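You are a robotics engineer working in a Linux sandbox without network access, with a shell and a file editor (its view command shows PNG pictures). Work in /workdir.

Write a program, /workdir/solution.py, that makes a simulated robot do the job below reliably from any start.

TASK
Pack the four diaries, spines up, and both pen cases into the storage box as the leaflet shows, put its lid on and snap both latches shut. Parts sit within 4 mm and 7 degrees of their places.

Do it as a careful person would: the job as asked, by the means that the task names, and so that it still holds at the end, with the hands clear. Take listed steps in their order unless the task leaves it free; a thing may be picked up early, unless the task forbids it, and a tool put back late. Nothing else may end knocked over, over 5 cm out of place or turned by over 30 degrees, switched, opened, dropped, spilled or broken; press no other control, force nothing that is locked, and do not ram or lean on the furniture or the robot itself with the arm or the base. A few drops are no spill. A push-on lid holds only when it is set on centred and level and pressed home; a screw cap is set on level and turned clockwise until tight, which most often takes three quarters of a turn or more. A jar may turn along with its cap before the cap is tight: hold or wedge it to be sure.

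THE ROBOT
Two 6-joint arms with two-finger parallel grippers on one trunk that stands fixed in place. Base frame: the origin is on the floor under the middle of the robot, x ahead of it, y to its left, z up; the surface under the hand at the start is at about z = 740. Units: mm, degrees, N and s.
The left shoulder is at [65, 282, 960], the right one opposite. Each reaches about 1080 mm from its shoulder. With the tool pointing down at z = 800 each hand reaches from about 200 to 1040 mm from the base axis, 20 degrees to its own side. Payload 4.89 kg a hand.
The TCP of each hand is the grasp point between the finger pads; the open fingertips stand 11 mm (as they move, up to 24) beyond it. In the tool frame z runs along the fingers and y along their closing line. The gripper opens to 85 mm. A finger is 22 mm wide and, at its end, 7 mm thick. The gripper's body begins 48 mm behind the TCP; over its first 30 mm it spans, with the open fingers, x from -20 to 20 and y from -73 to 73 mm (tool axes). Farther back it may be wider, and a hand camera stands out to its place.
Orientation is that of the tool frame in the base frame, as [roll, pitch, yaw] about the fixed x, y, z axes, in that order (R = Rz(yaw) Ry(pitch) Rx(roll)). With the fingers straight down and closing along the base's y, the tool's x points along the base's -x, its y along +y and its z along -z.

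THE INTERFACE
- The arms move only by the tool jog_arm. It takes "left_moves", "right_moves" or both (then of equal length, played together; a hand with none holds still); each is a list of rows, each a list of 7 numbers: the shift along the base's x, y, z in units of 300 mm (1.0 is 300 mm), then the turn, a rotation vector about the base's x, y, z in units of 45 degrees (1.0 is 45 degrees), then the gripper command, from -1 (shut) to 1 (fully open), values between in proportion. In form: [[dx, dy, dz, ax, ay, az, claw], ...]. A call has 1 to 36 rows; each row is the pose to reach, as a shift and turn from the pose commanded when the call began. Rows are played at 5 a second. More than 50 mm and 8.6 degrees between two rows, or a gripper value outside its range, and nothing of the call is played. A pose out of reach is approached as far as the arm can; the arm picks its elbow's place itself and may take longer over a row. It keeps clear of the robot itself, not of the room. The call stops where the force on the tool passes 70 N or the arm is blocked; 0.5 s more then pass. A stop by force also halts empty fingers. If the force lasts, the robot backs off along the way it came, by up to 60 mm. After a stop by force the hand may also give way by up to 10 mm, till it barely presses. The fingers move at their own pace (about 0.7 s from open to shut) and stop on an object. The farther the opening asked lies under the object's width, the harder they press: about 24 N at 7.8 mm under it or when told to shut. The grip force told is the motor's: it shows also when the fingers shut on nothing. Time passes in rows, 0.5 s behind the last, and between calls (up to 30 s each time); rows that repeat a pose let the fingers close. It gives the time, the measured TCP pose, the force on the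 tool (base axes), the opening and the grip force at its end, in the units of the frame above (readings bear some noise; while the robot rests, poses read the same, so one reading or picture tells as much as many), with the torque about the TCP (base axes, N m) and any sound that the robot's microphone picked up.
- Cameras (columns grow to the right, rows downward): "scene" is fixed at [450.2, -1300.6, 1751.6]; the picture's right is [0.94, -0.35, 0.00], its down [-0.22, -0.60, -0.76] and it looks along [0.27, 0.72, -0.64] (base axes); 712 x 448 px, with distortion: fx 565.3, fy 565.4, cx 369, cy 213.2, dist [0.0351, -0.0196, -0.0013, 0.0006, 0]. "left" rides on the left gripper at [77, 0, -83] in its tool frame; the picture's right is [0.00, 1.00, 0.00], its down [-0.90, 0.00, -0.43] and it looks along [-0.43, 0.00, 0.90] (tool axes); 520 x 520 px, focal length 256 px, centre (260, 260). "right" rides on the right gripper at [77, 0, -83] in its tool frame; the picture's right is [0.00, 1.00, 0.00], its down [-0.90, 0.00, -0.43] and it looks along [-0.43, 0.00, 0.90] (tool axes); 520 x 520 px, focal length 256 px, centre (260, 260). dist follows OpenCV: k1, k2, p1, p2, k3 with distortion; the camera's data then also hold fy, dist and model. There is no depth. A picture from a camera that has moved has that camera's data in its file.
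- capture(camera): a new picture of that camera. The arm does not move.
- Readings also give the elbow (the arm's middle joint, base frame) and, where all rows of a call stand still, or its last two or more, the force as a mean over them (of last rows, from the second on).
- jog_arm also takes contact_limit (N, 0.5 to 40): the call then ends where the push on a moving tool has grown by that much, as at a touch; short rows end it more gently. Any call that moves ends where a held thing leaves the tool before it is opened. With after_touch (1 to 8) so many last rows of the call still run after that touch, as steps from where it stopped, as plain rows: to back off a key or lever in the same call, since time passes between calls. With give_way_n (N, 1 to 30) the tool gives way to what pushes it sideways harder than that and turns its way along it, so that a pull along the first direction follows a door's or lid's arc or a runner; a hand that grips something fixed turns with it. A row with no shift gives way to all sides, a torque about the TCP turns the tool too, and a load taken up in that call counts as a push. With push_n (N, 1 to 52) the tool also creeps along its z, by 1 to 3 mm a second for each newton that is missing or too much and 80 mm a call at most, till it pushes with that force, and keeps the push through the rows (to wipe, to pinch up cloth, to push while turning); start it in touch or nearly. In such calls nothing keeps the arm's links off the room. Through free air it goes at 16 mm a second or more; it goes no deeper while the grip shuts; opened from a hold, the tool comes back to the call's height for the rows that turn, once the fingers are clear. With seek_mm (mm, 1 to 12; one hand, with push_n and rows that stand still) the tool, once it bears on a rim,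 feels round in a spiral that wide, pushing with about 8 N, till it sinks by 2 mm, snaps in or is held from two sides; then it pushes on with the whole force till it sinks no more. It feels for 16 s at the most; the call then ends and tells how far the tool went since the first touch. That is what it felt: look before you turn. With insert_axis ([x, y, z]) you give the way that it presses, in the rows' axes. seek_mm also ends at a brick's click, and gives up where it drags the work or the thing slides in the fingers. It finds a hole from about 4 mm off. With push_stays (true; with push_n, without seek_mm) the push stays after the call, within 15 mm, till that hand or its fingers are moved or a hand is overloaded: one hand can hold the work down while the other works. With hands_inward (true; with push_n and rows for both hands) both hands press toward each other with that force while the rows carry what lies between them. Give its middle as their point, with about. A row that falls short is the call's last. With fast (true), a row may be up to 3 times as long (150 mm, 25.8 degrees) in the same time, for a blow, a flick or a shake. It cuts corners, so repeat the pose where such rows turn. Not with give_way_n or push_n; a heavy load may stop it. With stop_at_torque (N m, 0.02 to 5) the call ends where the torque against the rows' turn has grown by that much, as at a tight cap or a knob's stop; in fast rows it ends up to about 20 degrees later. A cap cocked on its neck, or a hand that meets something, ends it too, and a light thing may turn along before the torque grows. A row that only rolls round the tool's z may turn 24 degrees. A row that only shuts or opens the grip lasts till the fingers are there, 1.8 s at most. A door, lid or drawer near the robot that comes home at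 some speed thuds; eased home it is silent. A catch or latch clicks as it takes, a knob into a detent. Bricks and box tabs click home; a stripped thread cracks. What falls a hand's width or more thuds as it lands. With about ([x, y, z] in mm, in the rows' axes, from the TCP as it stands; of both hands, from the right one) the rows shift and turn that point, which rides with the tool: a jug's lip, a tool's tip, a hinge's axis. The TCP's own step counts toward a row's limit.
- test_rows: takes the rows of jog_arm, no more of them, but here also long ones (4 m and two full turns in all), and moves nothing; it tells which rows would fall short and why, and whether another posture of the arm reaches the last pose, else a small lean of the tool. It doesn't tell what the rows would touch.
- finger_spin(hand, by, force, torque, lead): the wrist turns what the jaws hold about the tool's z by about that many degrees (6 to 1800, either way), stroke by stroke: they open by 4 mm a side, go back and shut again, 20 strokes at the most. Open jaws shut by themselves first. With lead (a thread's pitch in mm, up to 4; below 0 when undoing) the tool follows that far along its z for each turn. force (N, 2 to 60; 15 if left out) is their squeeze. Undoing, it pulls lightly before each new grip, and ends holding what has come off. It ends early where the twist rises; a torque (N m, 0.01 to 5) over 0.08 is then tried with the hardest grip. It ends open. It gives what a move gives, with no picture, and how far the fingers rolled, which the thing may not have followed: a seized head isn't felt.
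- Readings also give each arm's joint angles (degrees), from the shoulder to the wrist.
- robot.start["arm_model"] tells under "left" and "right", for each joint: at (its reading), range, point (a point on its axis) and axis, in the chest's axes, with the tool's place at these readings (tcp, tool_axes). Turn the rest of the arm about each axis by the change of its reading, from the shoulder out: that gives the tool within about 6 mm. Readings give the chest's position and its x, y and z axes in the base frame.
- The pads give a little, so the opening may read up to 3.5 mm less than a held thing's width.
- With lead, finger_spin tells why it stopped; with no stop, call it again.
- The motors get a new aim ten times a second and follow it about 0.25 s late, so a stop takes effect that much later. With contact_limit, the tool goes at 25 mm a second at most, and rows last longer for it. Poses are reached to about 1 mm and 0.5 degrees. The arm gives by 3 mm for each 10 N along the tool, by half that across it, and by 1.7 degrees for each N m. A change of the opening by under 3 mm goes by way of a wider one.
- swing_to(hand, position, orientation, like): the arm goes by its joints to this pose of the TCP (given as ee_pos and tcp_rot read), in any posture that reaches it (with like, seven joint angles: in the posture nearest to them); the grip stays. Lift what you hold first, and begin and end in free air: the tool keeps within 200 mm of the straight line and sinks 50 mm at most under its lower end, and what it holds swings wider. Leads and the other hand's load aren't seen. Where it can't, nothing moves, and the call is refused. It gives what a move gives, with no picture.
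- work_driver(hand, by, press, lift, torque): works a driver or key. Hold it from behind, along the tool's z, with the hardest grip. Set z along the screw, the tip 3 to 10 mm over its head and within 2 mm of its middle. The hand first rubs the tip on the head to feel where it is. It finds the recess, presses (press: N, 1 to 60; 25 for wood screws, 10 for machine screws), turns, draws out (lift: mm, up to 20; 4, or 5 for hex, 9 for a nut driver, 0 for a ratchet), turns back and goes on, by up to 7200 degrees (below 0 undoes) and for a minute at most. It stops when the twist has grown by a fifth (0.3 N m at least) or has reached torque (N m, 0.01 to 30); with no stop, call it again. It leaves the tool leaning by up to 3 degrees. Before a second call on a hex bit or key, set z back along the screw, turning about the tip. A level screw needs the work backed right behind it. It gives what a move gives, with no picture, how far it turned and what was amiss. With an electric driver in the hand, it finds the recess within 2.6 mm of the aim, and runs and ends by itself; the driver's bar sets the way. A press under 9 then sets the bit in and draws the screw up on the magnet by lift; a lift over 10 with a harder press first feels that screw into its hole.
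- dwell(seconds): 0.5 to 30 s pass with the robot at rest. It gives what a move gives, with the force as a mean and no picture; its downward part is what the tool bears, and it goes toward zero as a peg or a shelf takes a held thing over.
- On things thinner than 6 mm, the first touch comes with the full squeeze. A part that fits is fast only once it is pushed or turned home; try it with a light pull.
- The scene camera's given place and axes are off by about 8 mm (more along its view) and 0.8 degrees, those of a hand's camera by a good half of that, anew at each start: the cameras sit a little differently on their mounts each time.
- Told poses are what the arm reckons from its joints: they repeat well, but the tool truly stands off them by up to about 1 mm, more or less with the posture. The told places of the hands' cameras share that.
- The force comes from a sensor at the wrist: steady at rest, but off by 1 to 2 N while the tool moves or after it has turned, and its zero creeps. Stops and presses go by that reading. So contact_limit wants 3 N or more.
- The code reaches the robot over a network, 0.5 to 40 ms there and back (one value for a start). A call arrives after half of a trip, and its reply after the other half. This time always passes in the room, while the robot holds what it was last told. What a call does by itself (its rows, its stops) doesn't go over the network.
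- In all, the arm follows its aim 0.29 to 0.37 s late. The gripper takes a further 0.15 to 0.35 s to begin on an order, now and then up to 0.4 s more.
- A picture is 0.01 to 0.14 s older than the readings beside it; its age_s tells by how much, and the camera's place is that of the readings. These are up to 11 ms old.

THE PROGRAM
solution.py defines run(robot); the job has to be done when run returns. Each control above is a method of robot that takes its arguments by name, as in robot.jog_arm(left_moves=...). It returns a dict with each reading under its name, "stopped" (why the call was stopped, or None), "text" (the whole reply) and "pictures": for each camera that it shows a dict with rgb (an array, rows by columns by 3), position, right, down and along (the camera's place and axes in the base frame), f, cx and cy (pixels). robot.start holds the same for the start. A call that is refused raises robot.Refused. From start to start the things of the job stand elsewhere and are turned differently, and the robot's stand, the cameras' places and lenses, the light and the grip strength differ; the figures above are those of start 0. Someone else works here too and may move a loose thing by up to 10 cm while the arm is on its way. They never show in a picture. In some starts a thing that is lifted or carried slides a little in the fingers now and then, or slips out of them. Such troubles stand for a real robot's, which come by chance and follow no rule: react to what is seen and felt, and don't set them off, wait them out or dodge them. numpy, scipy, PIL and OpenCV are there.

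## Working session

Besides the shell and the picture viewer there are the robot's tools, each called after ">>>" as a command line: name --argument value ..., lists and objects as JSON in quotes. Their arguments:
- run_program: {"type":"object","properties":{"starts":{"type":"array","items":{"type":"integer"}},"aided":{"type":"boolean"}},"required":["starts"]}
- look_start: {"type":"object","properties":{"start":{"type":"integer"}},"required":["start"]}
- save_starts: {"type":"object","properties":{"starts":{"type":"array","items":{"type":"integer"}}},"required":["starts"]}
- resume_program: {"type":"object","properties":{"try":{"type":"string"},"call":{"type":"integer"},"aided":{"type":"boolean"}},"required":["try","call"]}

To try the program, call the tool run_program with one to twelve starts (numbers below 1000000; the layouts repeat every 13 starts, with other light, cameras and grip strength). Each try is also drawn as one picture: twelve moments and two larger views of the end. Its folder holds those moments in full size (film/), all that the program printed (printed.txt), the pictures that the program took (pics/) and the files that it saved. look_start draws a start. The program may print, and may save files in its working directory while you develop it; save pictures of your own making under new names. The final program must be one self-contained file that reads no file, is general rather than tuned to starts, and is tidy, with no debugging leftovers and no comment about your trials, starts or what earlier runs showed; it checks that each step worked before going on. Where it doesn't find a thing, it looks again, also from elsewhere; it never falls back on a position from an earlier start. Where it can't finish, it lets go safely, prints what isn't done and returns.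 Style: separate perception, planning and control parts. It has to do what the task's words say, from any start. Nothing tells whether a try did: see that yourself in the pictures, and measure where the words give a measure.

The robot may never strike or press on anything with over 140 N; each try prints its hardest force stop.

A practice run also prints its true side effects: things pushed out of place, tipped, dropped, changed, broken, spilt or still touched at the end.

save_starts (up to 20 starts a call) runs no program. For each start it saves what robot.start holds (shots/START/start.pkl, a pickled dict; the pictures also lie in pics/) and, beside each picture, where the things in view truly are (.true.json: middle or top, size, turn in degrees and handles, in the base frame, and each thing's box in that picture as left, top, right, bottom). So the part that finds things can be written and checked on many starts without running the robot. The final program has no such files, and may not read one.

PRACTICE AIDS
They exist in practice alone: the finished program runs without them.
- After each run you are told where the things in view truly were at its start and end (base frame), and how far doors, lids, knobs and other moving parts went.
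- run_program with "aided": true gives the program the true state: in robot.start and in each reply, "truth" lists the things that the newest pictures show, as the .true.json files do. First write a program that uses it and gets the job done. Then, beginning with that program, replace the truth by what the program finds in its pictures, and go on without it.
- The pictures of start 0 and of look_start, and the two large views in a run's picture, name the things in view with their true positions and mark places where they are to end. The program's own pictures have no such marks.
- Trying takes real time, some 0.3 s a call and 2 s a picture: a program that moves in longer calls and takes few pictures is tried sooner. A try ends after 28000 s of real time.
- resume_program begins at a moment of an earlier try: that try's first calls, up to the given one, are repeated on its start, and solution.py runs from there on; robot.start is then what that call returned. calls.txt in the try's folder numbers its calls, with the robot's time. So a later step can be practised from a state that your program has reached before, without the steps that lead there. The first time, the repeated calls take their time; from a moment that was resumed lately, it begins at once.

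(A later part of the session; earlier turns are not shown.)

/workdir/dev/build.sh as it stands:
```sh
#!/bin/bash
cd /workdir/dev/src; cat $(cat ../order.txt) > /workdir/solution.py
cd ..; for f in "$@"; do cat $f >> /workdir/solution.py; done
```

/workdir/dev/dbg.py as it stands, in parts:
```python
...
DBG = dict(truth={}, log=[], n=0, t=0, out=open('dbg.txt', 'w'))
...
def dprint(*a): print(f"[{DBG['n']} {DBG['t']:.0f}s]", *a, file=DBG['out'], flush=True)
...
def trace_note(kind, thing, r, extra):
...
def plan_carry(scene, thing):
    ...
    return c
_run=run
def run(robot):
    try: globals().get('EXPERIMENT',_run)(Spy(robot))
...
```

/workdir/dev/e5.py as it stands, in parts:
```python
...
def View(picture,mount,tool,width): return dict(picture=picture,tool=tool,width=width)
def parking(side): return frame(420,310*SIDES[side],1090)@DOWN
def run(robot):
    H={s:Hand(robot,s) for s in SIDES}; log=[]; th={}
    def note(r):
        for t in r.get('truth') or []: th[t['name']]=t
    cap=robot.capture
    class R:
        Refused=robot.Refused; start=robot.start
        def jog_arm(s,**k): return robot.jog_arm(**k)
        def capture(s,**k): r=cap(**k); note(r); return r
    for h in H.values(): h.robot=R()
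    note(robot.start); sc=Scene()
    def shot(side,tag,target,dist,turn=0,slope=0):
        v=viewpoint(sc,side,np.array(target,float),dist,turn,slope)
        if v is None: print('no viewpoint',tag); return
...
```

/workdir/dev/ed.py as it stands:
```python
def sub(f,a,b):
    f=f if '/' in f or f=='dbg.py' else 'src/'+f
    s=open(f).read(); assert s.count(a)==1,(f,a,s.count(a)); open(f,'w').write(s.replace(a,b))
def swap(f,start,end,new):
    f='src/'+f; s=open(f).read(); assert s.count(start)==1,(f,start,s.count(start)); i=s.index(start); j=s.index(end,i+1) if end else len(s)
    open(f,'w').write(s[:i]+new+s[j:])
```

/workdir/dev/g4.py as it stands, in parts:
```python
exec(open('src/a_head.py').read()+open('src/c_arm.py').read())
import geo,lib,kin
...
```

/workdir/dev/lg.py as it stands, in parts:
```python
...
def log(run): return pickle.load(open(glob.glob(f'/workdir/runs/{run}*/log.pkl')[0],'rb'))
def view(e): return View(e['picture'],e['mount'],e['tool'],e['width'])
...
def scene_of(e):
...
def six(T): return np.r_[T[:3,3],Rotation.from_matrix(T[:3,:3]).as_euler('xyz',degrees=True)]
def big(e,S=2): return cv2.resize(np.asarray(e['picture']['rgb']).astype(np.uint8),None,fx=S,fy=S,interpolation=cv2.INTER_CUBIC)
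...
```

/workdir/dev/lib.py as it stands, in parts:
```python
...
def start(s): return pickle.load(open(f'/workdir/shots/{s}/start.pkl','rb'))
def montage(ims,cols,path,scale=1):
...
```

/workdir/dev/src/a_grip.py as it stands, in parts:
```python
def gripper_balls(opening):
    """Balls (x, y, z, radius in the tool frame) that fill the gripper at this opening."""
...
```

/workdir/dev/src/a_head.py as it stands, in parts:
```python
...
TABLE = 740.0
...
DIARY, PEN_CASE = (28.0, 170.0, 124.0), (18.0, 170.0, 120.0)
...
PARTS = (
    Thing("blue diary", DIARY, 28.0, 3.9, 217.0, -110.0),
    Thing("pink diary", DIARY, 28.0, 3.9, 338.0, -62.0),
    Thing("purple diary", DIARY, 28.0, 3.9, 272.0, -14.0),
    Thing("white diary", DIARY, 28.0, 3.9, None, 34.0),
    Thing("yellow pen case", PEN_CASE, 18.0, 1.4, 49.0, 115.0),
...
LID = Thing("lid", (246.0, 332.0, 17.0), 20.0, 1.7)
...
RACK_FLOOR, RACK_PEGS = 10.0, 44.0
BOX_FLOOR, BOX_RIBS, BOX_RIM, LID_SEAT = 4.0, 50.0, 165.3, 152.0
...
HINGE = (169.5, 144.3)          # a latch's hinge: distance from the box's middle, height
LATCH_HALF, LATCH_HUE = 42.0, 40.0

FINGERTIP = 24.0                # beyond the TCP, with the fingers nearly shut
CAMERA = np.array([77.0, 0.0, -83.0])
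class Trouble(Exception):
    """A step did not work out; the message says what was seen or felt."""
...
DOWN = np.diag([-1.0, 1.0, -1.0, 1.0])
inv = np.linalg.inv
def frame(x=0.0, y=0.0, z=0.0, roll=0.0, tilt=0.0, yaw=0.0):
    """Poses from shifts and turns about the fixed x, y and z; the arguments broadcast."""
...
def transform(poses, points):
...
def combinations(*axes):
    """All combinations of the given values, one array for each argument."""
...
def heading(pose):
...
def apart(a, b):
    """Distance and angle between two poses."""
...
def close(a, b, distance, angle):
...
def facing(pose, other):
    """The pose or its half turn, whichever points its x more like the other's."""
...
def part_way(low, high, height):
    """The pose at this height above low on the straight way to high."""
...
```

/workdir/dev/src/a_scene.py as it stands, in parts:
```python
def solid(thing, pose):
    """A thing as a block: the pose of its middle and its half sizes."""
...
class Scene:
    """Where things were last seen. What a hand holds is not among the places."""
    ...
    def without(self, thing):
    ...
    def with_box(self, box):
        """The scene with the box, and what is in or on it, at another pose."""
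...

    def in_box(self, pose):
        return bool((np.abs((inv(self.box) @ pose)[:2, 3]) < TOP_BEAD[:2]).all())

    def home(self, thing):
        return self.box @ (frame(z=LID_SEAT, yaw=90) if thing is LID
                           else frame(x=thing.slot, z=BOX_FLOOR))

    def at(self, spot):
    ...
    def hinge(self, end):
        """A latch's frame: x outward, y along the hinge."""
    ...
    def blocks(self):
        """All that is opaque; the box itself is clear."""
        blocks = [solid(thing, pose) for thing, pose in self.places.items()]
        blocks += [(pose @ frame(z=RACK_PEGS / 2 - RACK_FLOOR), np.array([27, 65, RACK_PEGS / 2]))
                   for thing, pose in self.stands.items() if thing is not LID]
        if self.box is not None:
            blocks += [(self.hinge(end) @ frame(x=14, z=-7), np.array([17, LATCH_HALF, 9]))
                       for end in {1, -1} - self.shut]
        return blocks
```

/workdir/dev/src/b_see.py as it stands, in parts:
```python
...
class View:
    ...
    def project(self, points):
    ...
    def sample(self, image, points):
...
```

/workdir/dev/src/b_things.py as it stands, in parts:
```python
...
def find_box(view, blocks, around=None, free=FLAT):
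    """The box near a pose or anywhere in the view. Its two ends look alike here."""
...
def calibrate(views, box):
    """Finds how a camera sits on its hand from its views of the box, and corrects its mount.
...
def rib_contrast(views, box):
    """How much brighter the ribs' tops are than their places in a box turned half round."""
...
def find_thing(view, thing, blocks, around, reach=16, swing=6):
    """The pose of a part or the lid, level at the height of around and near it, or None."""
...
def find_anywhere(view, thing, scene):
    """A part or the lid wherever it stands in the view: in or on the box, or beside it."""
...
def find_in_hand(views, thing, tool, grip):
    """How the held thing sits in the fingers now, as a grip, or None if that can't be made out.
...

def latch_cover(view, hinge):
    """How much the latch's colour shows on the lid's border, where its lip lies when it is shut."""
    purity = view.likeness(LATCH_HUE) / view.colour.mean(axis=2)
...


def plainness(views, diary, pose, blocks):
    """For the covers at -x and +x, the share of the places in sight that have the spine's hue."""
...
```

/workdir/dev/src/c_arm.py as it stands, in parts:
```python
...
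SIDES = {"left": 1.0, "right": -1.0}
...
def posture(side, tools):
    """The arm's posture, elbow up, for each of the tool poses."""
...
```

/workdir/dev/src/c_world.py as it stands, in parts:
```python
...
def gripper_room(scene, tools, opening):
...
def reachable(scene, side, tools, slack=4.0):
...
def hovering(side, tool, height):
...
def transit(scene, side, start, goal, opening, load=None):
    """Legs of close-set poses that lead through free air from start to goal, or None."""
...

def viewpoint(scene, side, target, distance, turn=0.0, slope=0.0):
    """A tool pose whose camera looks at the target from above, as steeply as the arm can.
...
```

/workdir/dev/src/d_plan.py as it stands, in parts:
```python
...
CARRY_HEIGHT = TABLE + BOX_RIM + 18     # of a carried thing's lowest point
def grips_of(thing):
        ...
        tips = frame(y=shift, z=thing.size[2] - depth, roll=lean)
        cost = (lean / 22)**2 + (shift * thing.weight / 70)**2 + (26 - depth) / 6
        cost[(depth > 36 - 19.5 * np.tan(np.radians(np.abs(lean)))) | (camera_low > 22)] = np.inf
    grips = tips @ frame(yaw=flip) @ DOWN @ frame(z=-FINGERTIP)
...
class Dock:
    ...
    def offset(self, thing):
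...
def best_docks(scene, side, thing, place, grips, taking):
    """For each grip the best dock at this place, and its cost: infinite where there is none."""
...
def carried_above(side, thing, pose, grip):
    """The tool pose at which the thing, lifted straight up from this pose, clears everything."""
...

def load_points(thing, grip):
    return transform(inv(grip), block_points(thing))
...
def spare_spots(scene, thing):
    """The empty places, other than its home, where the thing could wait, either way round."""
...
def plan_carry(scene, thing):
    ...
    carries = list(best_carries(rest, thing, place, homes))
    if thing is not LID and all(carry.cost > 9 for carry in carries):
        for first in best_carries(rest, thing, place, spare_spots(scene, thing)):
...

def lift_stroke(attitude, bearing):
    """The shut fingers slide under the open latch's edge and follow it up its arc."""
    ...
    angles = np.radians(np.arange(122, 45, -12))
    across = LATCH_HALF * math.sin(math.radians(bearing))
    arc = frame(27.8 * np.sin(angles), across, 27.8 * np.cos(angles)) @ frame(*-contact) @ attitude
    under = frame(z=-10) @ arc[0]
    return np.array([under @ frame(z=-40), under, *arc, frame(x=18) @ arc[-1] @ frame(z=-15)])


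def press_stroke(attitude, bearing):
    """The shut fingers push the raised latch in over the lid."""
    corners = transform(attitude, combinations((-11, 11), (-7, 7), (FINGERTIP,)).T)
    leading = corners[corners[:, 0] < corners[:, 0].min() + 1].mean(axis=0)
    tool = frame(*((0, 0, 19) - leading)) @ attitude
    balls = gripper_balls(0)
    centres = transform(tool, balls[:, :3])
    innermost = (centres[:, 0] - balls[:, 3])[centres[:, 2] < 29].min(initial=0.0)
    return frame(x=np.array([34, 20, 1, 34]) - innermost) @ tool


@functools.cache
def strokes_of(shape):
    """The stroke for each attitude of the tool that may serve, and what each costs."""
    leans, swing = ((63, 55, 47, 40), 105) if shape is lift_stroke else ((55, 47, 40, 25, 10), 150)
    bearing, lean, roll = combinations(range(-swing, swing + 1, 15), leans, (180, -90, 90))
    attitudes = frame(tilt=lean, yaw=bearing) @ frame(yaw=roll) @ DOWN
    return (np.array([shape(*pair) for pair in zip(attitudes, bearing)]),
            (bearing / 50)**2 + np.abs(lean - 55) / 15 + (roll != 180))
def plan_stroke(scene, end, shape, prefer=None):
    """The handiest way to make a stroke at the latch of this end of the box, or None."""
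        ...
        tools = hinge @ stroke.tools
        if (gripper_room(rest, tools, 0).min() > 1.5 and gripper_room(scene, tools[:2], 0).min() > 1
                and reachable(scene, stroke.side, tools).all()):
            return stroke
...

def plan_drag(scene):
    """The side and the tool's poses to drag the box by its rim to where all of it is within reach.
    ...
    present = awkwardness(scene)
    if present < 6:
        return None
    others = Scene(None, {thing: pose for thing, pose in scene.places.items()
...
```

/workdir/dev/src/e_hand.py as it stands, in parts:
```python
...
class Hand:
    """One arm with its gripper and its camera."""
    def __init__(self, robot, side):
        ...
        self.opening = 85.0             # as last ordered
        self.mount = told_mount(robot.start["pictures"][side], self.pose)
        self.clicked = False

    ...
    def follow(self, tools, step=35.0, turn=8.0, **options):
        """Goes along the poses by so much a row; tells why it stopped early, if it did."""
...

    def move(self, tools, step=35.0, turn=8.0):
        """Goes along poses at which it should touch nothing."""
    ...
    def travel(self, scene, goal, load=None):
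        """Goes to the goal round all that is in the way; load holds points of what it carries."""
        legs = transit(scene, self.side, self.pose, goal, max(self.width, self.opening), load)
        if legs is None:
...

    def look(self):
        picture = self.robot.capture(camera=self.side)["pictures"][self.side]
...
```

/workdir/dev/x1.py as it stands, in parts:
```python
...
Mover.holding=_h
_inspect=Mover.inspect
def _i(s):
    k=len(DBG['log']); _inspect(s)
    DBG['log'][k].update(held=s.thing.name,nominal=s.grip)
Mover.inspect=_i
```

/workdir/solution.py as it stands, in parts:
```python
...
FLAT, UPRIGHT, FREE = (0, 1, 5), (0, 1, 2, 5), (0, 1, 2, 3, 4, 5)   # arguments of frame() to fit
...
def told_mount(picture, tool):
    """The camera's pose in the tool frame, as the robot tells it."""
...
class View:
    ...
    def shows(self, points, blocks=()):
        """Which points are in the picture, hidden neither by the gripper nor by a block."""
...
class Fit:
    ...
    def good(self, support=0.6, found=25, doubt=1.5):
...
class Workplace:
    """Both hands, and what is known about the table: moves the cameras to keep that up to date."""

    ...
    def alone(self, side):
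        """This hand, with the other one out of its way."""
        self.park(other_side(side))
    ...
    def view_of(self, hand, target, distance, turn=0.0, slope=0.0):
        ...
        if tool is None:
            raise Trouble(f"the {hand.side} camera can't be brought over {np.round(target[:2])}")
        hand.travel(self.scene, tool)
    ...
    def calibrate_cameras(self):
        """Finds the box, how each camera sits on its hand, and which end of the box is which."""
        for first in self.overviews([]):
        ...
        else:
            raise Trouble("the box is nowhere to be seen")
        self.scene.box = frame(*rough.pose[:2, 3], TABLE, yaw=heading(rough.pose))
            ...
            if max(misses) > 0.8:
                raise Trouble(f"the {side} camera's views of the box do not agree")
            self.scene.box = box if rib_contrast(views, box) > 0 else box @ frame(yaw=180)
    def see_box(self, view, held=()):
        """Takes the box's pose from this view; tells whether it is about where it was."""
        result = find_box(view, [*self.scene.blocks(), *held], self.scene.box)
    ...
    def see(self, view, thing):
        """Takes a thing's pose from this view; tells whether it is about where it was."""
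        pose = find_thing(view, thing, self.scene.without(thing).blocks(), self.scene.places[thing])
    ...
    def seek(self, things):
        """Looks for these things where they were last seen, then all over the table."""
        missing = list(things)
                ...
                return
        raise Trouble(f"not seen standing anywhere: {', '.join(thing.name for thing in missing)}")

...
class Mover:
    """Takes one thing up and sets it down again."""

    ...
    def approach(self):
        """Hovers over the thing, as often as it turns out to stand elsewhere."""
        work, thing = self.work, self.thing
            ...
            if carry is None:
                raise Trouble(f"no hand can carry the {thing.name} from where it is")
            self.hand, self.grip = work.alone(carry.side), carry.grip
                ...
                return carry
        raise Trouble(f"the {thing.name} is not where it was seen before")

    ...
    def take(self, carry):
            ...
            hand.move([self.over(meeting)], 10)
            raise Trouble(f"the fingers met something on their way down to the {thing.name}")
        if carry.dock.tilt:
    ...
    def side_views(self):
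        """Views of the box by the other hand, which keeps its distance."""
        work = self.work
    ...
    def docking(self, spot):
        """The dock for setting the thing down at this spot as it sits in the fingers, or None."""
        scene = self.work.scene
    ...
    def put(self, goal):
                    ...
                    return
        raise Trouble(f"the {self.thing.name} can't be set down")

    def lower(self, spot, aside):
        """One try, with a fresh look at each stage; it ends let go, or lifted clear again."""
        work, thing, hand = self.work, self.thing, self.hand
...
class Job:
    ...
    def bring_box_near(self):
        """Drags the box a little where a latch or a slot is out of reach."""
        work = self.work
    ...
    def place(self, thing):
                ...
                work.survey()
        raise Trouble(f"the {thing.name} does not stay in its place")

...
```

```bash
cd /workdir/dev; python - <<'EOF'
from ed import *
swap('d_plan.py',"def press_stroke(","@functools.cache\ndef strokes_of",'''def press_stroke(attitude, bearing):
    """The shut fingers push the raised latch in over the lid. They rise with it as it turns,
    since their friction would jam it otherwise."""
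    corners = transform(attitude, combinations((-11, 11), (-7, 7), (FINGERTIP,)).T)
    leading = corners[corners[:, 0] < corners[:, 0].min() + 1].mean(axis=0)
    balls, tools = gripper_balls(0), []
    for latch in transform(frame(tilt=(55, 42, 30, 19, 8, -3)), LATCH_FACE):
        tool = frame(*((0, 10 * math.sin(math.radians(bearing)), latch[-1, 2] - 11) - leading))
        x, _, z = transform(tool @ attitude, balls[:, :3]).T
        overlaps = (latch[:, :1] - x + balls[:, 3])[np.abs(latch[:, 2:] - z) < 3.5]
        tools.append(frame(x=overlaps.max()) @ tool @ attitude)
    return np.array([frame(x=15) @ tools[0], frame(x=6) @ tools[0], *tools,
                     frame(x=30) @ tools[-1]])


''')
sub('a_head.py',"LATCH_HALF, LATCH_HUE = 42.0, 40.0\n","LATCH_HALF, LATCH_HUE = 42.0, 40.0\nLATCH_FACE = [(2.5, 0, z) for z in range(8, 27, 2)] + [(6.5, 0, 26.5)]    # ends at its thumb tab\n")
EOF
python - <<'EOF'
from lg import *
for run,end in (('016_start8',-1),('016_start0',1),('016_start12',-1),('016_start5',1)):
    L=log(run); sc=scene_of(L[-1]); sc.shut=frozenset()
    for shape in (lift_stroke,press_stroke):
        st=plan_stroke(sc,end,shape); T=sc.hinge(end)@st.tools
        print(run,shape.__name__,st.side,round(st.cost,1),six(st.tools[2]),six(st.tools[-2])[:3],'slack',posture(st.side,T).slack[[0,-1]],'room',gripper_room(sc,T,0)[[0,1,-1]], 'transit',transit(sc,st.side,frame(420,310*SIDES[st.side],1090)@DOWN,T[0],0) is not None)
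EOF
```

```text
016_start8 lift_stroke right 5.6 [  23.6  -56.9  -14.1  140.    -0.  -180. ] [ 21.3 -56.9  18.5] slack [54.9 31.2] room [ 7.   3.2 13.2] transit True
016_start8 press_stroke right 4.7 [ 38.9 -27.6  15.2 180.   47.  -90. ] [ 18.6 -27.6  32.2] slack [15.6 18.6] room [ 9.7  1.2 13.8] transit True
016_start0 lift_stroke right 4.0 [  27.3  -54.6  -18.   125.    -0.  -165. ] [ 25.  -54.6  14.6] slack [41.1 19.9] room [21.3  3.1 10.7] transit True
016_start0 press_stroke right 4.4 [ 38.9 -27.6  15.2 180.   47.  -90. ] [ 18.6 -27.6  32.2] slack [21.1 24. ] room [ 9.7  1.2 13.8] transit True
016_start12 lift_stroke left 1.8 [ 30.8  48.9 -18.  180.   55.   60. ] [28.5 48.9 14.6] slack [51.1 31.5] room [13.9  2.9 11.6] transit True
016_start12 press_stroke left 2.7 [ 49.3  32.9   3.6 180.   55.   75. ] [28.9 32.9 20.6] slack [28.2 30. ] room [17.1  8.1 15.1] transit True
016_start5 lift_stroke right 0.0 [ 38.1   0.  -18.  180.   55.   -0. ] [35.8  0.  14.6] slack [237.3 232.8] room [15.   3.1 17.2] transit True
016_start5 press_stroke right 2.3 [ 49.3 -32.9   3.6 180.   55.  -75. ] [ 28.9 -32.9  20.6] slack [436.1 435. ] room [17.1  8.1 15.1] transit True
```

```bash
cd /workdir/dev; python - <<'EOF'
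from lg import *
ims=[]
for run,k in (('016_start0',-1),('016_start12',-1),('016_start5',-1),('016_start8',-3)):
    L=log(run); e=L[k]; sc=scene_of(e); v=view(e)
    lid=find_thing(v,LID,(),sc.places[LID]); 
    for end in (1,-1):
        Hn=lid@inv(sc.places[LID])@sc.hinge(end)
        g=transform(Hn,np.dstack(np.meshgrid(np.arange(-50,50,0.4),np.arange(-60,60,0.4),28.0)))
        im=cv2.remap(big(e,1),v.project(g).astype(np.float32),None,cv2.INTER_CUBIC); im[:8,::25]=(255,0,0); ims.append(im)
        warm=(v.colour[...,0]-v.colour[...,2])/v.colour.mean(axis=2)
        print(run,end,'eye',(inv(Hn)@v.camera)[:3,3],[round(float(np.median(v.sample(warm,transform(Hn,combinations([x],range(-30,31,5),[28]).T)))),2) for x in (-30,-20,-16,-14,-12,-10,-8,-4,0,4,8,12,20)])
montage(ims,4,'/tmp/m.png')
EOF
```

```text
016_start0 1 eye [-266.7 -127.9  349.2] [0.01, 0.01, 0.01, 0.01, 0.01, 0.01, 0.13, 0.17, 0.15, 0.16, 0.16, 0.14, 0.12]
016_start0 -1 eye [-72.3 127.9 349.2] [0.0, -0.0, -0.0, -0.0, -0.0, 0.0, 0.0, 0.19, 0.13, 0.14, 0.14, 0.14, -0.04]
016_start12 1 eye [-58.3 -70.4 350.4] [0.01, 0.01, 0.01, 0.02, 0.13, 0.14, 0.14, 0.14, 0.14, 0.14, 0.07, -0.04, -0.04]
016_start12 -1 eye [-280.7   70.4  350.4] [0.01, 0.01, 0.01, 0.01, 0.02, 0.06, 0.1, 0.12, 0.12, 0.12, 0.14, 0.11, 0.09]
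016_start5 1 eye [-128.   -72.9  370. ] [0.01, 0.0, 0.0, 0.02, 0.1, 0.12, 0.13, 0.13, 0.13, 0.13, 0.06, -0.05, -0.05]
016_start5 -1 eye [-211.    72.9  370. ] [0.01, 0.01, 0.06, 0.11, 0.13, 0.13, 0.14, 0.13, 0.12, 0.12, 0.38, 0.55, 0.56]
016_start8 1 eye [-85.6  73.7 373.2] [0.01, 0.01, 0.01, 0.01, 0.01, 0.01, 0.02, 0.16, 0.16, 0.17, 0.17, 0.21, 0.08]
016_start8 -1 eye [-253.4  -73.7  373.2] [0.01, 0.01, 0.01, 0.01, 0.01, 0.02, 0.07, 0.16, 0.17, 0.19, 0.12, 0.12, 0.12]
```

View /tmp/m.png

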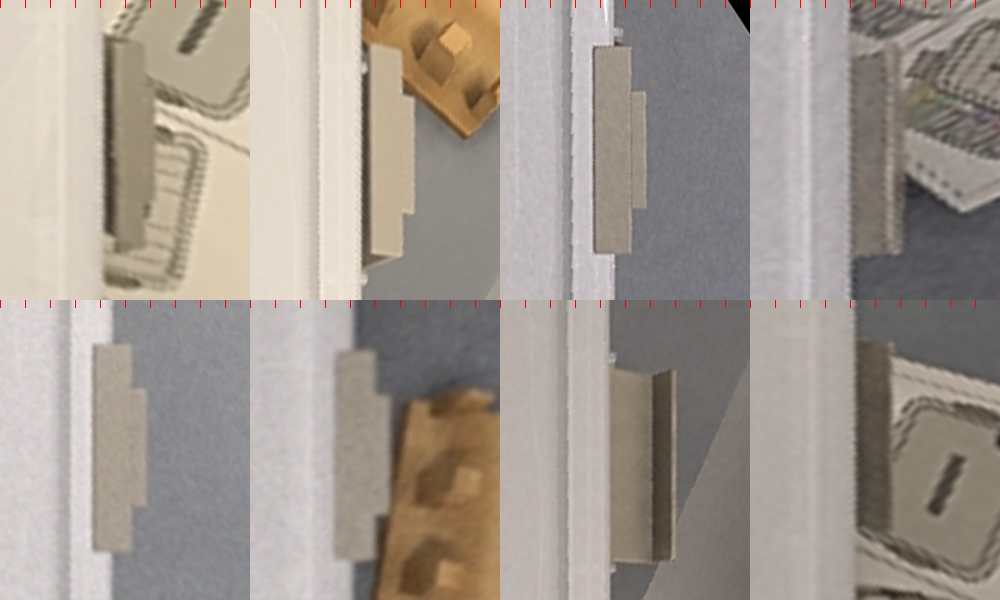

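```bash
cd /workdir/dev; python - <<'EOF'
from ed import *
sub('d_plan.py',"(0, 10 * math.sin(math.radians(bearing)), latch[-1, 2] - 11)","(0, 0, latch[-1, 2] - 9)")
sub('d_plan.py',"def press_stroke(attitude, bearing):","def press_stroke(attitude):")
sub('d_plan.py',"def lift_stroke(attitude, bearing):","def lift_stroke(attitude):")
sub('d_plan.py',"    across = LATCH_HALF * math.sin(math.radians(bearing))\n","    across = -LATCH_HALF * along[1] / np.linalg.norm(along[:2])\n")
sub('d_plan.py',"[shape(*pair) for pair in zip(attitudes, bearing)]","[shape(attitude) for attitude in attitudes]")
sub('d_plan.py',"""    return np.array([frame(x=15) @ tools[0], frame(x=6) @ tools[0], *tools,
                     frame(x=30) @ tools[-1]])""","""    return np.array([frame(x=28) @ tools[0], *tools, frame(x=38) @ tools[-1]])""")
sub('d_plan.py',"return np.array([under @ frame(z=-40), under, *arc, frame(x=18) @ arc[-1] @ frame(z=-15)])","""return np.array([frame(x=8) @ under @ frame(z=-40), under, *arc,
                     frame(x=18) @ arc[-1] @ frame(z=-15)])""")
sub('d_plan.py',"""        if (gripper_room(rest, tools, 0).min() > 1.5 and gripper_room(scene, tools[:2], 0).min() > 1
                and reachable(scene, stroke.side, tools).all()):""","""        if (gripper_room(rest, tools, 0).min() > 1.5 and gripper_room(scene, tools[0], 0) > 1
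                and reachable(scene, stroke.side, tools).all()):""")
sub('d_plan.py',"    bearing, lean, roll = combinations(range(-swing, swing + 1, 15), leans, (180, -90, 90))\n","    bearing, lean, roll = combinations(range(-swing, swing + 1, 15), leans, rolls)\n")
sub('d_plan.py',"    leans, swing = ((63, 55, 47, 40), 105) if shape is lift_stroke else ((55, 47, 40, 25, 10), 150)\n","""    swing, leans, rolls = ((105, (63, 55, 47, 40), (180,)) if shape is lift_stroke
                           else (150, (55, 47, 40, 25, 10), (180, -90, 90)))
""")
sub('d_plan.py',"all(carry.cost > 9 for carry in carries)","all(carry.cost > 6 for carry in carries)")
sub('d_plan.py',"(shift * thing.weight / 70)**2 + (26 - depth) / 6\n","(shift * thing.weight / 55)**2 + (26 - depth) / 6\n        cost += np.maximum(camera_low - 8, 0) / 10\n")
sub('d_plan.py',"def plan_drag(scene):","def plan_drag(scene, bearable):")
sub('d_plan.py',"    if present < 6:\n","    if present < bearable:\n")
sub('a_head.py',"""LATCH_HALF, LATCH_HUE = 42.0, 40.0
LATCH_FACE = [(2.5, 0, z) for z in range(8, 27, 2)] + [(6.5, 0, 26.5)]""","""LATCH_HALF = 42.0
LATCH_FACE = [(2.5, 0, z) for z in range(8, 25, 2)] + [(8.0, 0, 24.5)]""")
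swap('a_scene.py',"        if self.box is not None:\n            blocks +=","        return blocks",'''        if self.box is not None:
            rise = 13 if self.lid_is_on() else 0        # an open latch may stand up by then
            blocks += [(self.hinge(end) @ frame(x=14, z=rise - 7),
                        np.array([17, LATCH_HALF, rise + 9])) for end in {1, -1} - self.shut]
''')
sub('a_scene.py',"    def home(self, thing):",'''    def lid_is_on(self):
        return LID in self.places and self.in_box(self.places[LID])

    def is_home(self, thing, within):
        pose, home = self.places[thing], self.home(thing)
        return close(home, pose if thing.size == DIARY else facing(pose, home), within, 3)

    def home(self, thing):''')
swap('b_things.py',"def latch_cover(","def plainness",'''def latch_is_shut(view, hinge):
    """Whether the latch's beige lip shows on the white lid's border."""
    warmth = (view.colour[..., 0] - view.colour[..., 2]) / view.colour.mean(axis=2)
    lip, lid = (transform(hinge, combinations([inward], range(-32, 33, 4), [22.5]).T)
                for inward in (-8.5, -32))
    contrast = np.median(view.sample(warmth, lip) - view.sample(warmth, lid))
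    trace_note("latch", None, round(contrast, 3), None)
    return view.shows(lip).all() and contrast > 0.06


''')
sub('c_world.py',"def viewpoint(",'''def parking(side):
    return frame(420, 310 * SIDES[side], 1090) @ DOWN


def route(scene, side, start, goal, opening, load=None):
    """Like transit, but by way of the parking place where there is no shorter way."""
    for stops in ((start, goal), (start, parking(side), goal)):
        parts = [transit(scene, side, a, b, opening, load) for a, b in itertools.pairwise(stops)]
        if all(parts):
            return list(itertools.chain(*parts))
    return None


def viewpoint(''')
sub('e_hand.py',"legs = transit(","legs = route(")
sub('e_hand.py',"""        self.mount = told_mount(robot.start["pictures"][side], self.pose)
""","""        self.told_mount = told_mount(robot.start["pictures"][side], self.pose)
        self.mount = self.told_mount.copy()
""")
sub('d_plan.py',"def load_points(",'''def way_down(side, thing, place, dock, grip):
    """Tool poses for setting a thing down: high above its place, at the mouth of it, seated."""
    centred = place @ frame(tilt=dock.tilt)
    top = carried_above(side, thing, centred, grip)
    mouth = part_way(centred @ grip, top, 21 if thing is LID else BOX_RIBS + 9)
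    return top, mouth, place @ dock.offset(thing) @ grip


def load_points(''')
EOF
cat > src/f_job.py <<'EOF'
# ======================================================================================
# Control: looking
# ======================================================================================

LOOKOUTS = [np.array([x, y]) for x in (830, 950, 720) for y in (-200, 100, -620, 300, -800)]


def other_side(side):
    return next(other for other in SIDES if other != side)


class Workplace:
    """Both hands, and what is known about the table: moves the cameras to keep that up to date."""

    def __init__(self, robot):
        self.hands = {side: Hand(robot, side) for side in SIDES}
        self.scene = Scene()

    def park(self, side):
        if not close(self.hands[side].pose, parking(side), 10, 5):
            self.hands[side].travel(self.scene, parking(side))

    def alone(self, side):
        """This hand, with the other one out of its way."""
        self.park(other_side(side))
        return self.hands[side]

    def view_of(self, hand, target, distance, turn=0.0, slope=0.0):
        tool = viewpoint(self.scene, hand.side, target, distance, turn, slope)
        if tool is None:
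            raise Trouble(f"the {hand.side} camera can't be brought over {np.round(target[:2])}")
        hand.travel(self.scene, tool)
        if hand.opening < 85:
            hand.grip(85)
        return hand.look()

    def overviews(self, poses=()):
        """Views from above: first of these poses, each from two sides, then of the whole table."""
        near = ((pose[:2, 3], turn) for pose in poses for turn in (0, 90))
        for target, turn in itertools.chain(near, zip(LOOKOUTS, itertools.repeat(0))):
            hand = self.alone("left" if target[1] > -30 else "right")
            yield self.view_of(hand, np.append(target, TABLE), 520 - turn, turn)

    def calibrate_cameras(self):
        """Finds the box, how each camera sits on its hand, and which end of the box is which."""
        self.scene = Scene()
        for hand in self.hands.values():
            hand.mount = hand.told_mount.copy()
        for first in self.overviews():
            rough = find_box(first, (), None, FREE)
            if rough.good(0.7, 100):
                break
        else:
            raise Trouble("the box is nowhere to be seen")
        self.scene.box = frame(*rough.pose[:2, 3], TABLE, yaw=heading(rough.pose))
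        for side in ("right", "left"):
            hand, middle = self.alone(side), self.scene.box[:3, 3] + (0, 0, 80)
            views = [first] if first.mount is hand.mount else [
                self.view_of(hand, middle + (0, 150 * SIDES[side], 0), 440)]
            views += [self.view_of(hand, middle, *way)
                      for way in ((330, -115, 0), (300, 0, 25), (290, 115, 0))]
            box, misses = calibrate(views, self.scene.box)
            trace_note("calibration", None, str(np.round(misses, 2).tolist()), rib_contrast(views, box))
            if max(misses) > 0.8:
                raise Trouble(f"the {side} camera's views of the box do not agree")
            self.scene.box = box if rib_contrast(views, box) > 0 else box @ frame(yaw=180)

    def see_box(self, view, held=()):
        """Takes the box's pose from this view; tells whether it is about where it was."""
        result = find_box(view, [*self.scene.blocks(), *held], self.scene.box)
        if result.good(0.5, 20):
            self.scene = self.scene.with_box(result.pose)
        return result.good(0.5, 20)

    def see(self, view, thing):
        """Takes a thing's pose from this view; tells whether it is about where it was."""
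        pose = find_thing(view, thing, self.scene.without(thing).blocks(), self.scene.places[thing])
        if pose is not None:
            self.scene.record(thing, pose)
        return pose is not None

    def seek_box(self, views, held=()):
        """Finds the box in the first of the views that shows it, and returns that view."""
        known = self.scene
        for view in views:
            if known.lid_is_on():
                lid = known.places[LID]
                found = find_thing(view, LID, (), lid, 200, 45)
                if found is not None:
                    self.scene = known.with_box(found @ inv(lid) @ known.box)
                    return view
            elif self.see_box(view, held):
                return view
            else:
                rough = find_box(view, held)
                self.scene = known.with_box(facing(rough.pose, known.box))
                if rough.found >= 60 and self.see_box(view, held):
                    return view
                self.scene = known
        raise Trouble("the box is nowhere to be seen")

    def look_at_box(self):
        return self.seek_box(self.overviews([self.scene.box]))

    def seek(self, things):
        """Looks for these things where they were last seen, then all over the table."""
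        missing = list(things)
        for view in self.overviews(self.scene.places[thing] for thing in things
                                   if thing in missing and thing in self.scene.places):
            for thing in list(missing):
                if not (thing in self.scene.places and self.see(view, thing)):
                    pose = find_anywhere(view, thing, self.scene)
                    if pose is None:
                        continue
                    self.scene.record(thing, pose)
                missing.remove(thing)
            if not missing:
                return
        raise Trouble(f"not seen standing anywhere: {', '.join(thing.name for thing in missing)}")

    def survey(self):
        """Looks afresh at everything that is not under the lid."""
        self.look_at_box()
        if not self.scene.lid_is_on():
            self.seek((*PARTS, LID))


# ======================================================================================
# Control: carrying
# ======================================================================================

class Mover:
    """Takes one thing up and sets it down again."""

    def __init__(self, work, thing):
        self.work, self.thing = work, thing
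        self.hand = self.grip = None

    def run(self):
        work, thing = self.work, self.thing
        carry = self.approach()
        place = work.scene.places[thing]
        try:
            self.take(place, carry.dock)
            if not self.shift(place, carry.goal):
                self.lift(place, carry.dock)
                self.put(carry.goal)
        except Trouble:
            self.let_go()
            raise

    @property
    def pose(self):
        """Of the thing in the fingers."""
        return self.hand.pose @ inv(self.grip)

    def over(self, tool):
        return hovering(self.hand.side, tool, 160 if self.thing is LID else 85)

    def holding(self):
        return self.hand.opening == 0 and -4.5 < self.hand.width - self.thing.grip < 2

    def check_hold(self):
        if not self.holding():
            raise Trouble(f"the {self.thing.name} is not in the fingers")

    def approach(self):
        """Hovers over the thing, as often as it turns out to stand elsewhere."""
        work, thing = self.work, self.thing
        for _ in range(4):
            carry, place = plan_carry(work.scene, thing), work.scene.places[thing]
            if carry is None:
                raise Trouble(f"no hand can carry the {thing.name} from where it is")
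            self.hand, self.grip = work.alone(carry.side), carry.grip
            self.hand.travel(work.scene, self.over(carry.dock.meeting(thing, place, carry.grip)))
            if not work.see(self.hand.look(), thing):
                work.survey()
            elif close(place, work.scene.places[thing], 3.5, 1.5):
                return carry
        raise Trouble(f"the {thing.name} is not where it was seen before")

    def take(self, place, dock):
        thing, hand = self.thing, self.hand
        meeting = dock.meeting(thing, place, self.grip)
        hand.grip(thing.grip + dock.spare)
        if hand.follow([self.over(meeting), meeting], 5, 2, contact_limit=6):
            raise Trouble(f"the fingers met something on their way down to the {thing.name}")
        if dock.tilt:
            hand.grip(thing.grip + 3)
            hand.move([place @ dock.offset(thing) @ self.grip], 3)
        hand.grip(0)
        self.check_hold()
        self.work.scene = self.work.scene.without(thing)

    def shift(self, place, goal):
        """Sets a thing right that is nearly at its goal, without lifting it out."""
        scene, dock = self.work.scene, self.docking(goal)
        if dock is None or not close(place, scene.at(goal), 9, 4):
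            return False
        seat = scene.at(goal) @ dock.offset(self.thing) @ self.grip
        self.hand.follow(frame(z=7) @ [self.hand.pose, seat], 2, 1, contact_limit=12)
        return self.seat(goal, dock)

    def lift(self, place, dock):
        hand = self.hand
        top = carried_above(hand.side, self.thing, place @ dock.offset(self.thing), self.grip)
        stopped = hand.follow([part_way(hand.pose, top, 40)], 5, 2, contact_limit=15)
        self.check_hold()
        if stopped:
            raise Trouble(f"the {self.thing.name} caught on something")
        hand.move([top], 15, 4)

    def side_views(self):
        """Views of the box by the other hand, which keeps its distance."""
        work = self.work
        for slope, distance in ((55, 500), (42, 560)):
            yield work.view_of(work.hands[other_side(self.hand.side)],
                               work.scene.box[:3, 3] + (0, 0, 100), distance, 0, slope)

    def inspect(self, with_box):
        """Measures how the thing sits in the fingers and, if asked, where the box is."""
        self.check_hold()
        views = [self.hand.look()]
        if self.thing is LID and with_box:
            views.append(next(self.side_views()))
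        grip = find_in_hand(views, self.thing, self.hand.pose, self.grip)
        if grip is not None:
            self.grip = grip
        if with_box:
            self.work.seek_box(itertools.chain(views[-1:], self.side_views()),
                               [solid(self.thing, self.pose)])

    def docking(self, spot):
        """The dock for setting the thing down at this spot as it sits in the fingers, or None."""
        scene = self.work.scene
        docks, costs = best_docks(scene, self.hand.side, self.thing, scene.at(spot),
                                  self.grip[None], False)
        return docks[0] if np.isfinite(costs[0]) else None

    def put(self, goal):
        """Sets the thing down at the goal or, failing that, at the nearest spot where it can wait."""
        scene = self.work.scene
        spots = sorted(spare_spots(scene, self.thing),
                       key=lambda spot: sum(apart(scene.at(spot), scene.at(goal))))
        tries = ((spot, aside) for spot in (goal, *spots) for aside in (0, 3, -3)
                 if self.docking(spot))
        if not any(self.lower(spot, aside) for spot, aside in itertools.islice(tries, 7)):
            raise Trouble(f"the {self.thing.name} can't be set down")

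    def lower(self, spot, aside):
        """One try, with a fresh look at each stage; it ends let go, or lifted clear again."""
        work, thing = self.work, self.thing
        hand, dock, stage = work.alone(self.hand.side), self.docking(spot), 0

        def way():
            return way_down(hand.side, thing, work.scene.at(spot) @ frame(x=aside), dock, self.grip)

        hand.travel(work.scene, way()[0], load_points(thing, self.grip))
        for _ in range(6):
            self.inspect(spot.in_box)
            dock = self.docking(spot)
            if dock is None:
                break
            top, mouth, _ = way()
            if not close(hand.pose, (top, mouth)[stage], 22, 12):
                self.rise()
                work.alone(hand.side).travel(work.scene, top, load_points(thing, self.grip))
                stage = 0
            elif stage == 0:
                if hand.follow([top, mouth], 5, 1.5, contact_limit=6):
                    break
                stage = 1
            else:
                if not hand.follow([mouth], 2, 1, contact_limit=6) and self.seat(spot, dock):
                    return True
                break
        self.rise()
        return False

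    def rise(self):
        self.check_hold()
        if self.pose[2, 3] < CARRY_HEIGHT:
            self.hand.move([carried_above(self.hand.side, self.thing, self.pose, self.grip)], 10, 3)

    def seat(self, spot, dock):
        """Lowers the thing till it bears and lets go, unless it was stopped too high up."""
        thing, hand, place = self.thing, self.hand, self.work.scene.at(spot)
        seated = place @ dock.offset(thing)
        seat = seated @ self.grip
        stopped = (hand.follow([frame(z=7) @ seat], 5, 1.5, contact_limit=6)
                   or hand.follow([frame(z=-5) @ seat], 1.2, 1, contact_limit=4.5))
        limit = 4.5 if thing is LID else 11
        if self.pose[2, 3] - seated[2, 3] > limit:
            self.inspect(False)
        self.check_hold()
        trace_note("seat", thing, inv(seated) @ self.pose, (bool(stopped), dock.tilt, dock.rise))
        if self.pose[2, 3] - seated[2, 3] > limit:
            return False
        hand.grip(thing.grip + dock.spare)
        self.work.scene.places[thing] = place
        hand.move([self.over(hand.pose)], 8, 3)
        return True

    def let_go(self):
        """Frees the hand after a failed step: what it still holds is lowered till it bears."""
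        hand = self.hand
        if self.holding():
            hand.follow([frame(z=TABLE - 5 - self.pose[2, 3]) @ hand.pose], 4, contact_limit=5)
            hand.grip(self.thing.grip + 7)
        self.work.scene.places.setdefault(self.thing, self.work.scene.under(self.thing, self.pose))
        hand.withdraw()


# ======================================================================================
# Control: the job
# ======================================================================================

class Job:
    def __init__(self, robot):
        self.work = Workplace(robot)

    def steps(self):
        """What is to be done, in order."""
        yield "finding the box", self.work.calibrate_cameras
        yield "finding the parts and the lid", functools.partial(self.work.seek, (*PARTS, LID))
        yield "bringing the box within reach", self.bring_box_near
        for part in PARTS:
            yield f"packing the {part.name}", functools.partial(self.place, part)
        yield "checking the packed box", self.check_packing
        yield "putting the lid on", functools.partial(self.place, LID)
        yield "shutting the first latch", functools.partial(self.shut_latch, 1)
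        yield "shutting the second latch", functools.partial(self.shut_latch, -1)

    def insist(self, name, step):
        """Does a step, and after trouble looks round and starts it again."""
        for attempt in range(4):
            try:
                if attempt and self.work.scene.places:
                    self.work.survey()
                step()
                return True
            except Trouble as trouble:
                print(f"While {name}: {trouble}.")
                trace_note("TROUBLE", None, str(trouble), None)
        return False

    def do(self):
        """Returns the steps that are left undone."""
        steps = list(self.steps())
        while steps and self.insist(*steps[0]):
            steps.pop(0)
        for side, hand in self.work.hands.items():
            try:
                hand.withdraw()
                self.work.park(side)
            except Trouble as trouble:
                print(f"While withdrawing: {trouble}.")
        return [name for name, _ in steps]

    def bring_box_near(self):
        """Drags the box a little where a latch or a slot is out of reach."""
        work, bearable = self.work, 6
        for _ in range(4):
            drag, box = plan_drag(work.scene, bearable), work.scene.box
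            if drag is None:
                return
            side, tools = drag
            hand = work.alone(side)
            hand.travel(work.scene, hovering(side, tools[0], 120))
            work.seek_box(itertools.chain([hand.look()], work.overviews([box])))
            if not close(box, work.scene.box, 3, 1):
                continue
            hand.grip(22)
            if not hand.follow([hovering(side, tools[0], 30), tools[0]], 5, 2, contact_limit=6):
                hand.grip(0)
                hand.follow(tools[1:], 3, 1.5, contact_limit=25)
                hand.grip(22)
            hand.withdraw()
            work.look_at_box()
            bearable = 8

    def place(self, thing):
        """Carries the thing home, by way of other spots if need be, and sees that it is there."""
        work = self.work
        for tolerance in (2.6, 2.6, 2.6, 2.6, 3.2):
            if work.scene.is_home(thing, tolerance):
                return
            mover = Mover(work, thing)
            mover.run()
            view = mover.hand.look()
            if work.scene.in_box(work.scene.places[thing]):
                work.see_box(next(mover.side_views()) if thing is LID else view)
            if not work.see(view, thing):
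                work.seek([thing])
                work.look_at_box()
        if not work.scene.is_home(thing, 3.6):
            raise Trouble(f"the {thing.name} does not stay in its place")

    def check_packing(self):
        """Sees all parts in the box once more before the lid hides them."""
        work = self.work
        view = work.look_at_box()
        doubtful = [part for part in PARTS if not work.see(view, part)]
        if doubtful:
            work.seek(doubtful)
        for part in PARTS:
            if not work.scene.is_home(part, 3.6):
                self.place(part)

    def shut_latch(self, end):
        """Works the latch till it has clicked and is seen shut, or twice is seen shut."""
        work, sightings = self.work, 0
        work.look_at_box()
        for _ in range(3):
            side = self.stroke(end, lift_stroke)
            clicked = work.hands[self.stroke(end, press_stroke, side)].clicked
            seen = latch_is_shut(work.look_at_box(), work.scene.hinge(end))
            sightings += seen
            if seen and (clicked or sightings > 1):
                work.scene.shut |= {end}
                return
        raise Trouble("the latch does not snap")

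    def stroke(self, end, shape, prefer=None):
        """Makes a stroke at a latch, gently; returns the side that made it."""
        work = self.work
        stroke = plan_stroke(work.scene, end, shape, prefer)
        if stroke is None:
            raise Trouble("the latch is out of reach")
        hand, tools = work.alone(stroke.side), work.scene.hinge(end) @ stroke.tools
        hand.clicked = False
        hand.grip(0)
        if apart(hand.pose, tools[0])[0] > 100:
            hand.travel(work.scene, hovering(hand.side, tools[0], 80))
        hand.travel(work.scene, tools[0], contact_limit=8)
        stopped = hand.follow(tools[1:-1], 2.5, 2, contact_limit=9)
        trace_note("stroke", None, (end, hand.side, round(float(stroke.cost), 1)), (bool(stopped), hand.clicked))
        hand.follow([stroke.way_out(hand.pose, tools)], 5, contact_limit=12)
        return hand.side


def run(robot):
    undone = Job(robot).do()
    print(f"Not done: {', '.join(undone)}." if undone else "The box is packed and latched.")
EOF
python - <<'EOF'
from ed import *
sub('f_job.py',"""        hand.follow([stroke.way_out(hand.pose, tools)], 5, contact_limit=12)
""","""        hand.follow([tools[-1] @ inv(tools[-2]) @ hand.pose], 5, contact_limit=12)
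""")
swap('e_hand.py',"    def move(self","    def look(",'''    def move(self, tools, step=35.0, turn=8.0, **options):
        """Goes along poses at which it should touch nothing."""
        stopped = self.follow(tools, step, turn, **options)
        if stopped or not close(self.pose, tools[-1], 6, 3):
            raise Trouble(f"the {self.side} hand did not arrive: {stopped or 'it fell short'}")

    def travel(self, scene, goal, load=None, **options):
        """Goes to the goal round all that is in the way; load holds points of what it carries."""
        legs = route(scene, self.side, self.pose, goal, max(self.width, self.opening), load)
        if legs is None:
            raise Trouble(f"there is no free way for the {self.side} hand")
        for leg in legs:
            self.move(leg, *(() if load is None else (25.0, 6.5)), **options)

    def withdraw(self):
        """Rises till the fingers are above everything on the table."""
        height = CARRY_HEIGHT + 2 * FINGERTIP - self.pose[2, 3]
        if height > 1:
            self.follow([hovering(self.side, self.pose, height)], 8, 3)

''')
sub('a_scene.py',"    def in_box(self, pose):",'''    def record(self, thing, pose):
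        """Notes a pose. A part that has not left its slot of the rack tells where the rack is."""
        before = self.places.get(thing)
        pose = facing(pose, np.eye(4) if before is None else before)
        if thing in self.stands and self.stands[thing] is before:
            if thing is not LID and not close(before, pose, 8, 4):
                for part in self.stands.keys() - {LID}:
                    stand = pose @ inv(before) @ self.stands[part]
                    if self.places.get(part) is self.stands[part]:
                        self.places[part] = stand
                    self.stands[part] = stand
            self.stands[thing] = pose
        elif not self.in_box(pose):
            self.stands.setdefault(thing, pose)
        self.places[thing] = pose

    def under(self, thing, pose):
        """Where the thing would stand after going straight down from this pose."""
        floors = (0.0, LID_SEAT) if thing is LID else (RACK_FLOOR, BOX_FLOOR)
        return frame(*pose[:2, 3], TABLE + floors[self.in_box(pose)], yaw=heading(pose))

    def in_box(self, pose):''')
sub('dbg.py',"_run=run\n","""_inspect=Mover.inspect
def _i(s,with_box):
    k=len(DBG['log']); g=s.grip; _inspect(s,with_box)
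    DBG['log'][k].update(held=s.thing.name,nominal=g)
Mover.inspect=_i
_is_home=Scene.is_home
def _ih(s,thing,within):
    d=inv(s.home(thing))@facing(s.places[thing],s.home(thing))
    if np.linalg.norm(d[:3,3])<20: dprint('  home',thing.name[:6],six(d)[[0,1,5]])
    return _is_home(s,thing,within)
Scene.is_home=_ih
_run=run
""")
EOF
./build.sh dbg.py; python -m pyflakes ../solution.py 2>&1 | head
```

```text
python3.13: No module named pyflakes
```

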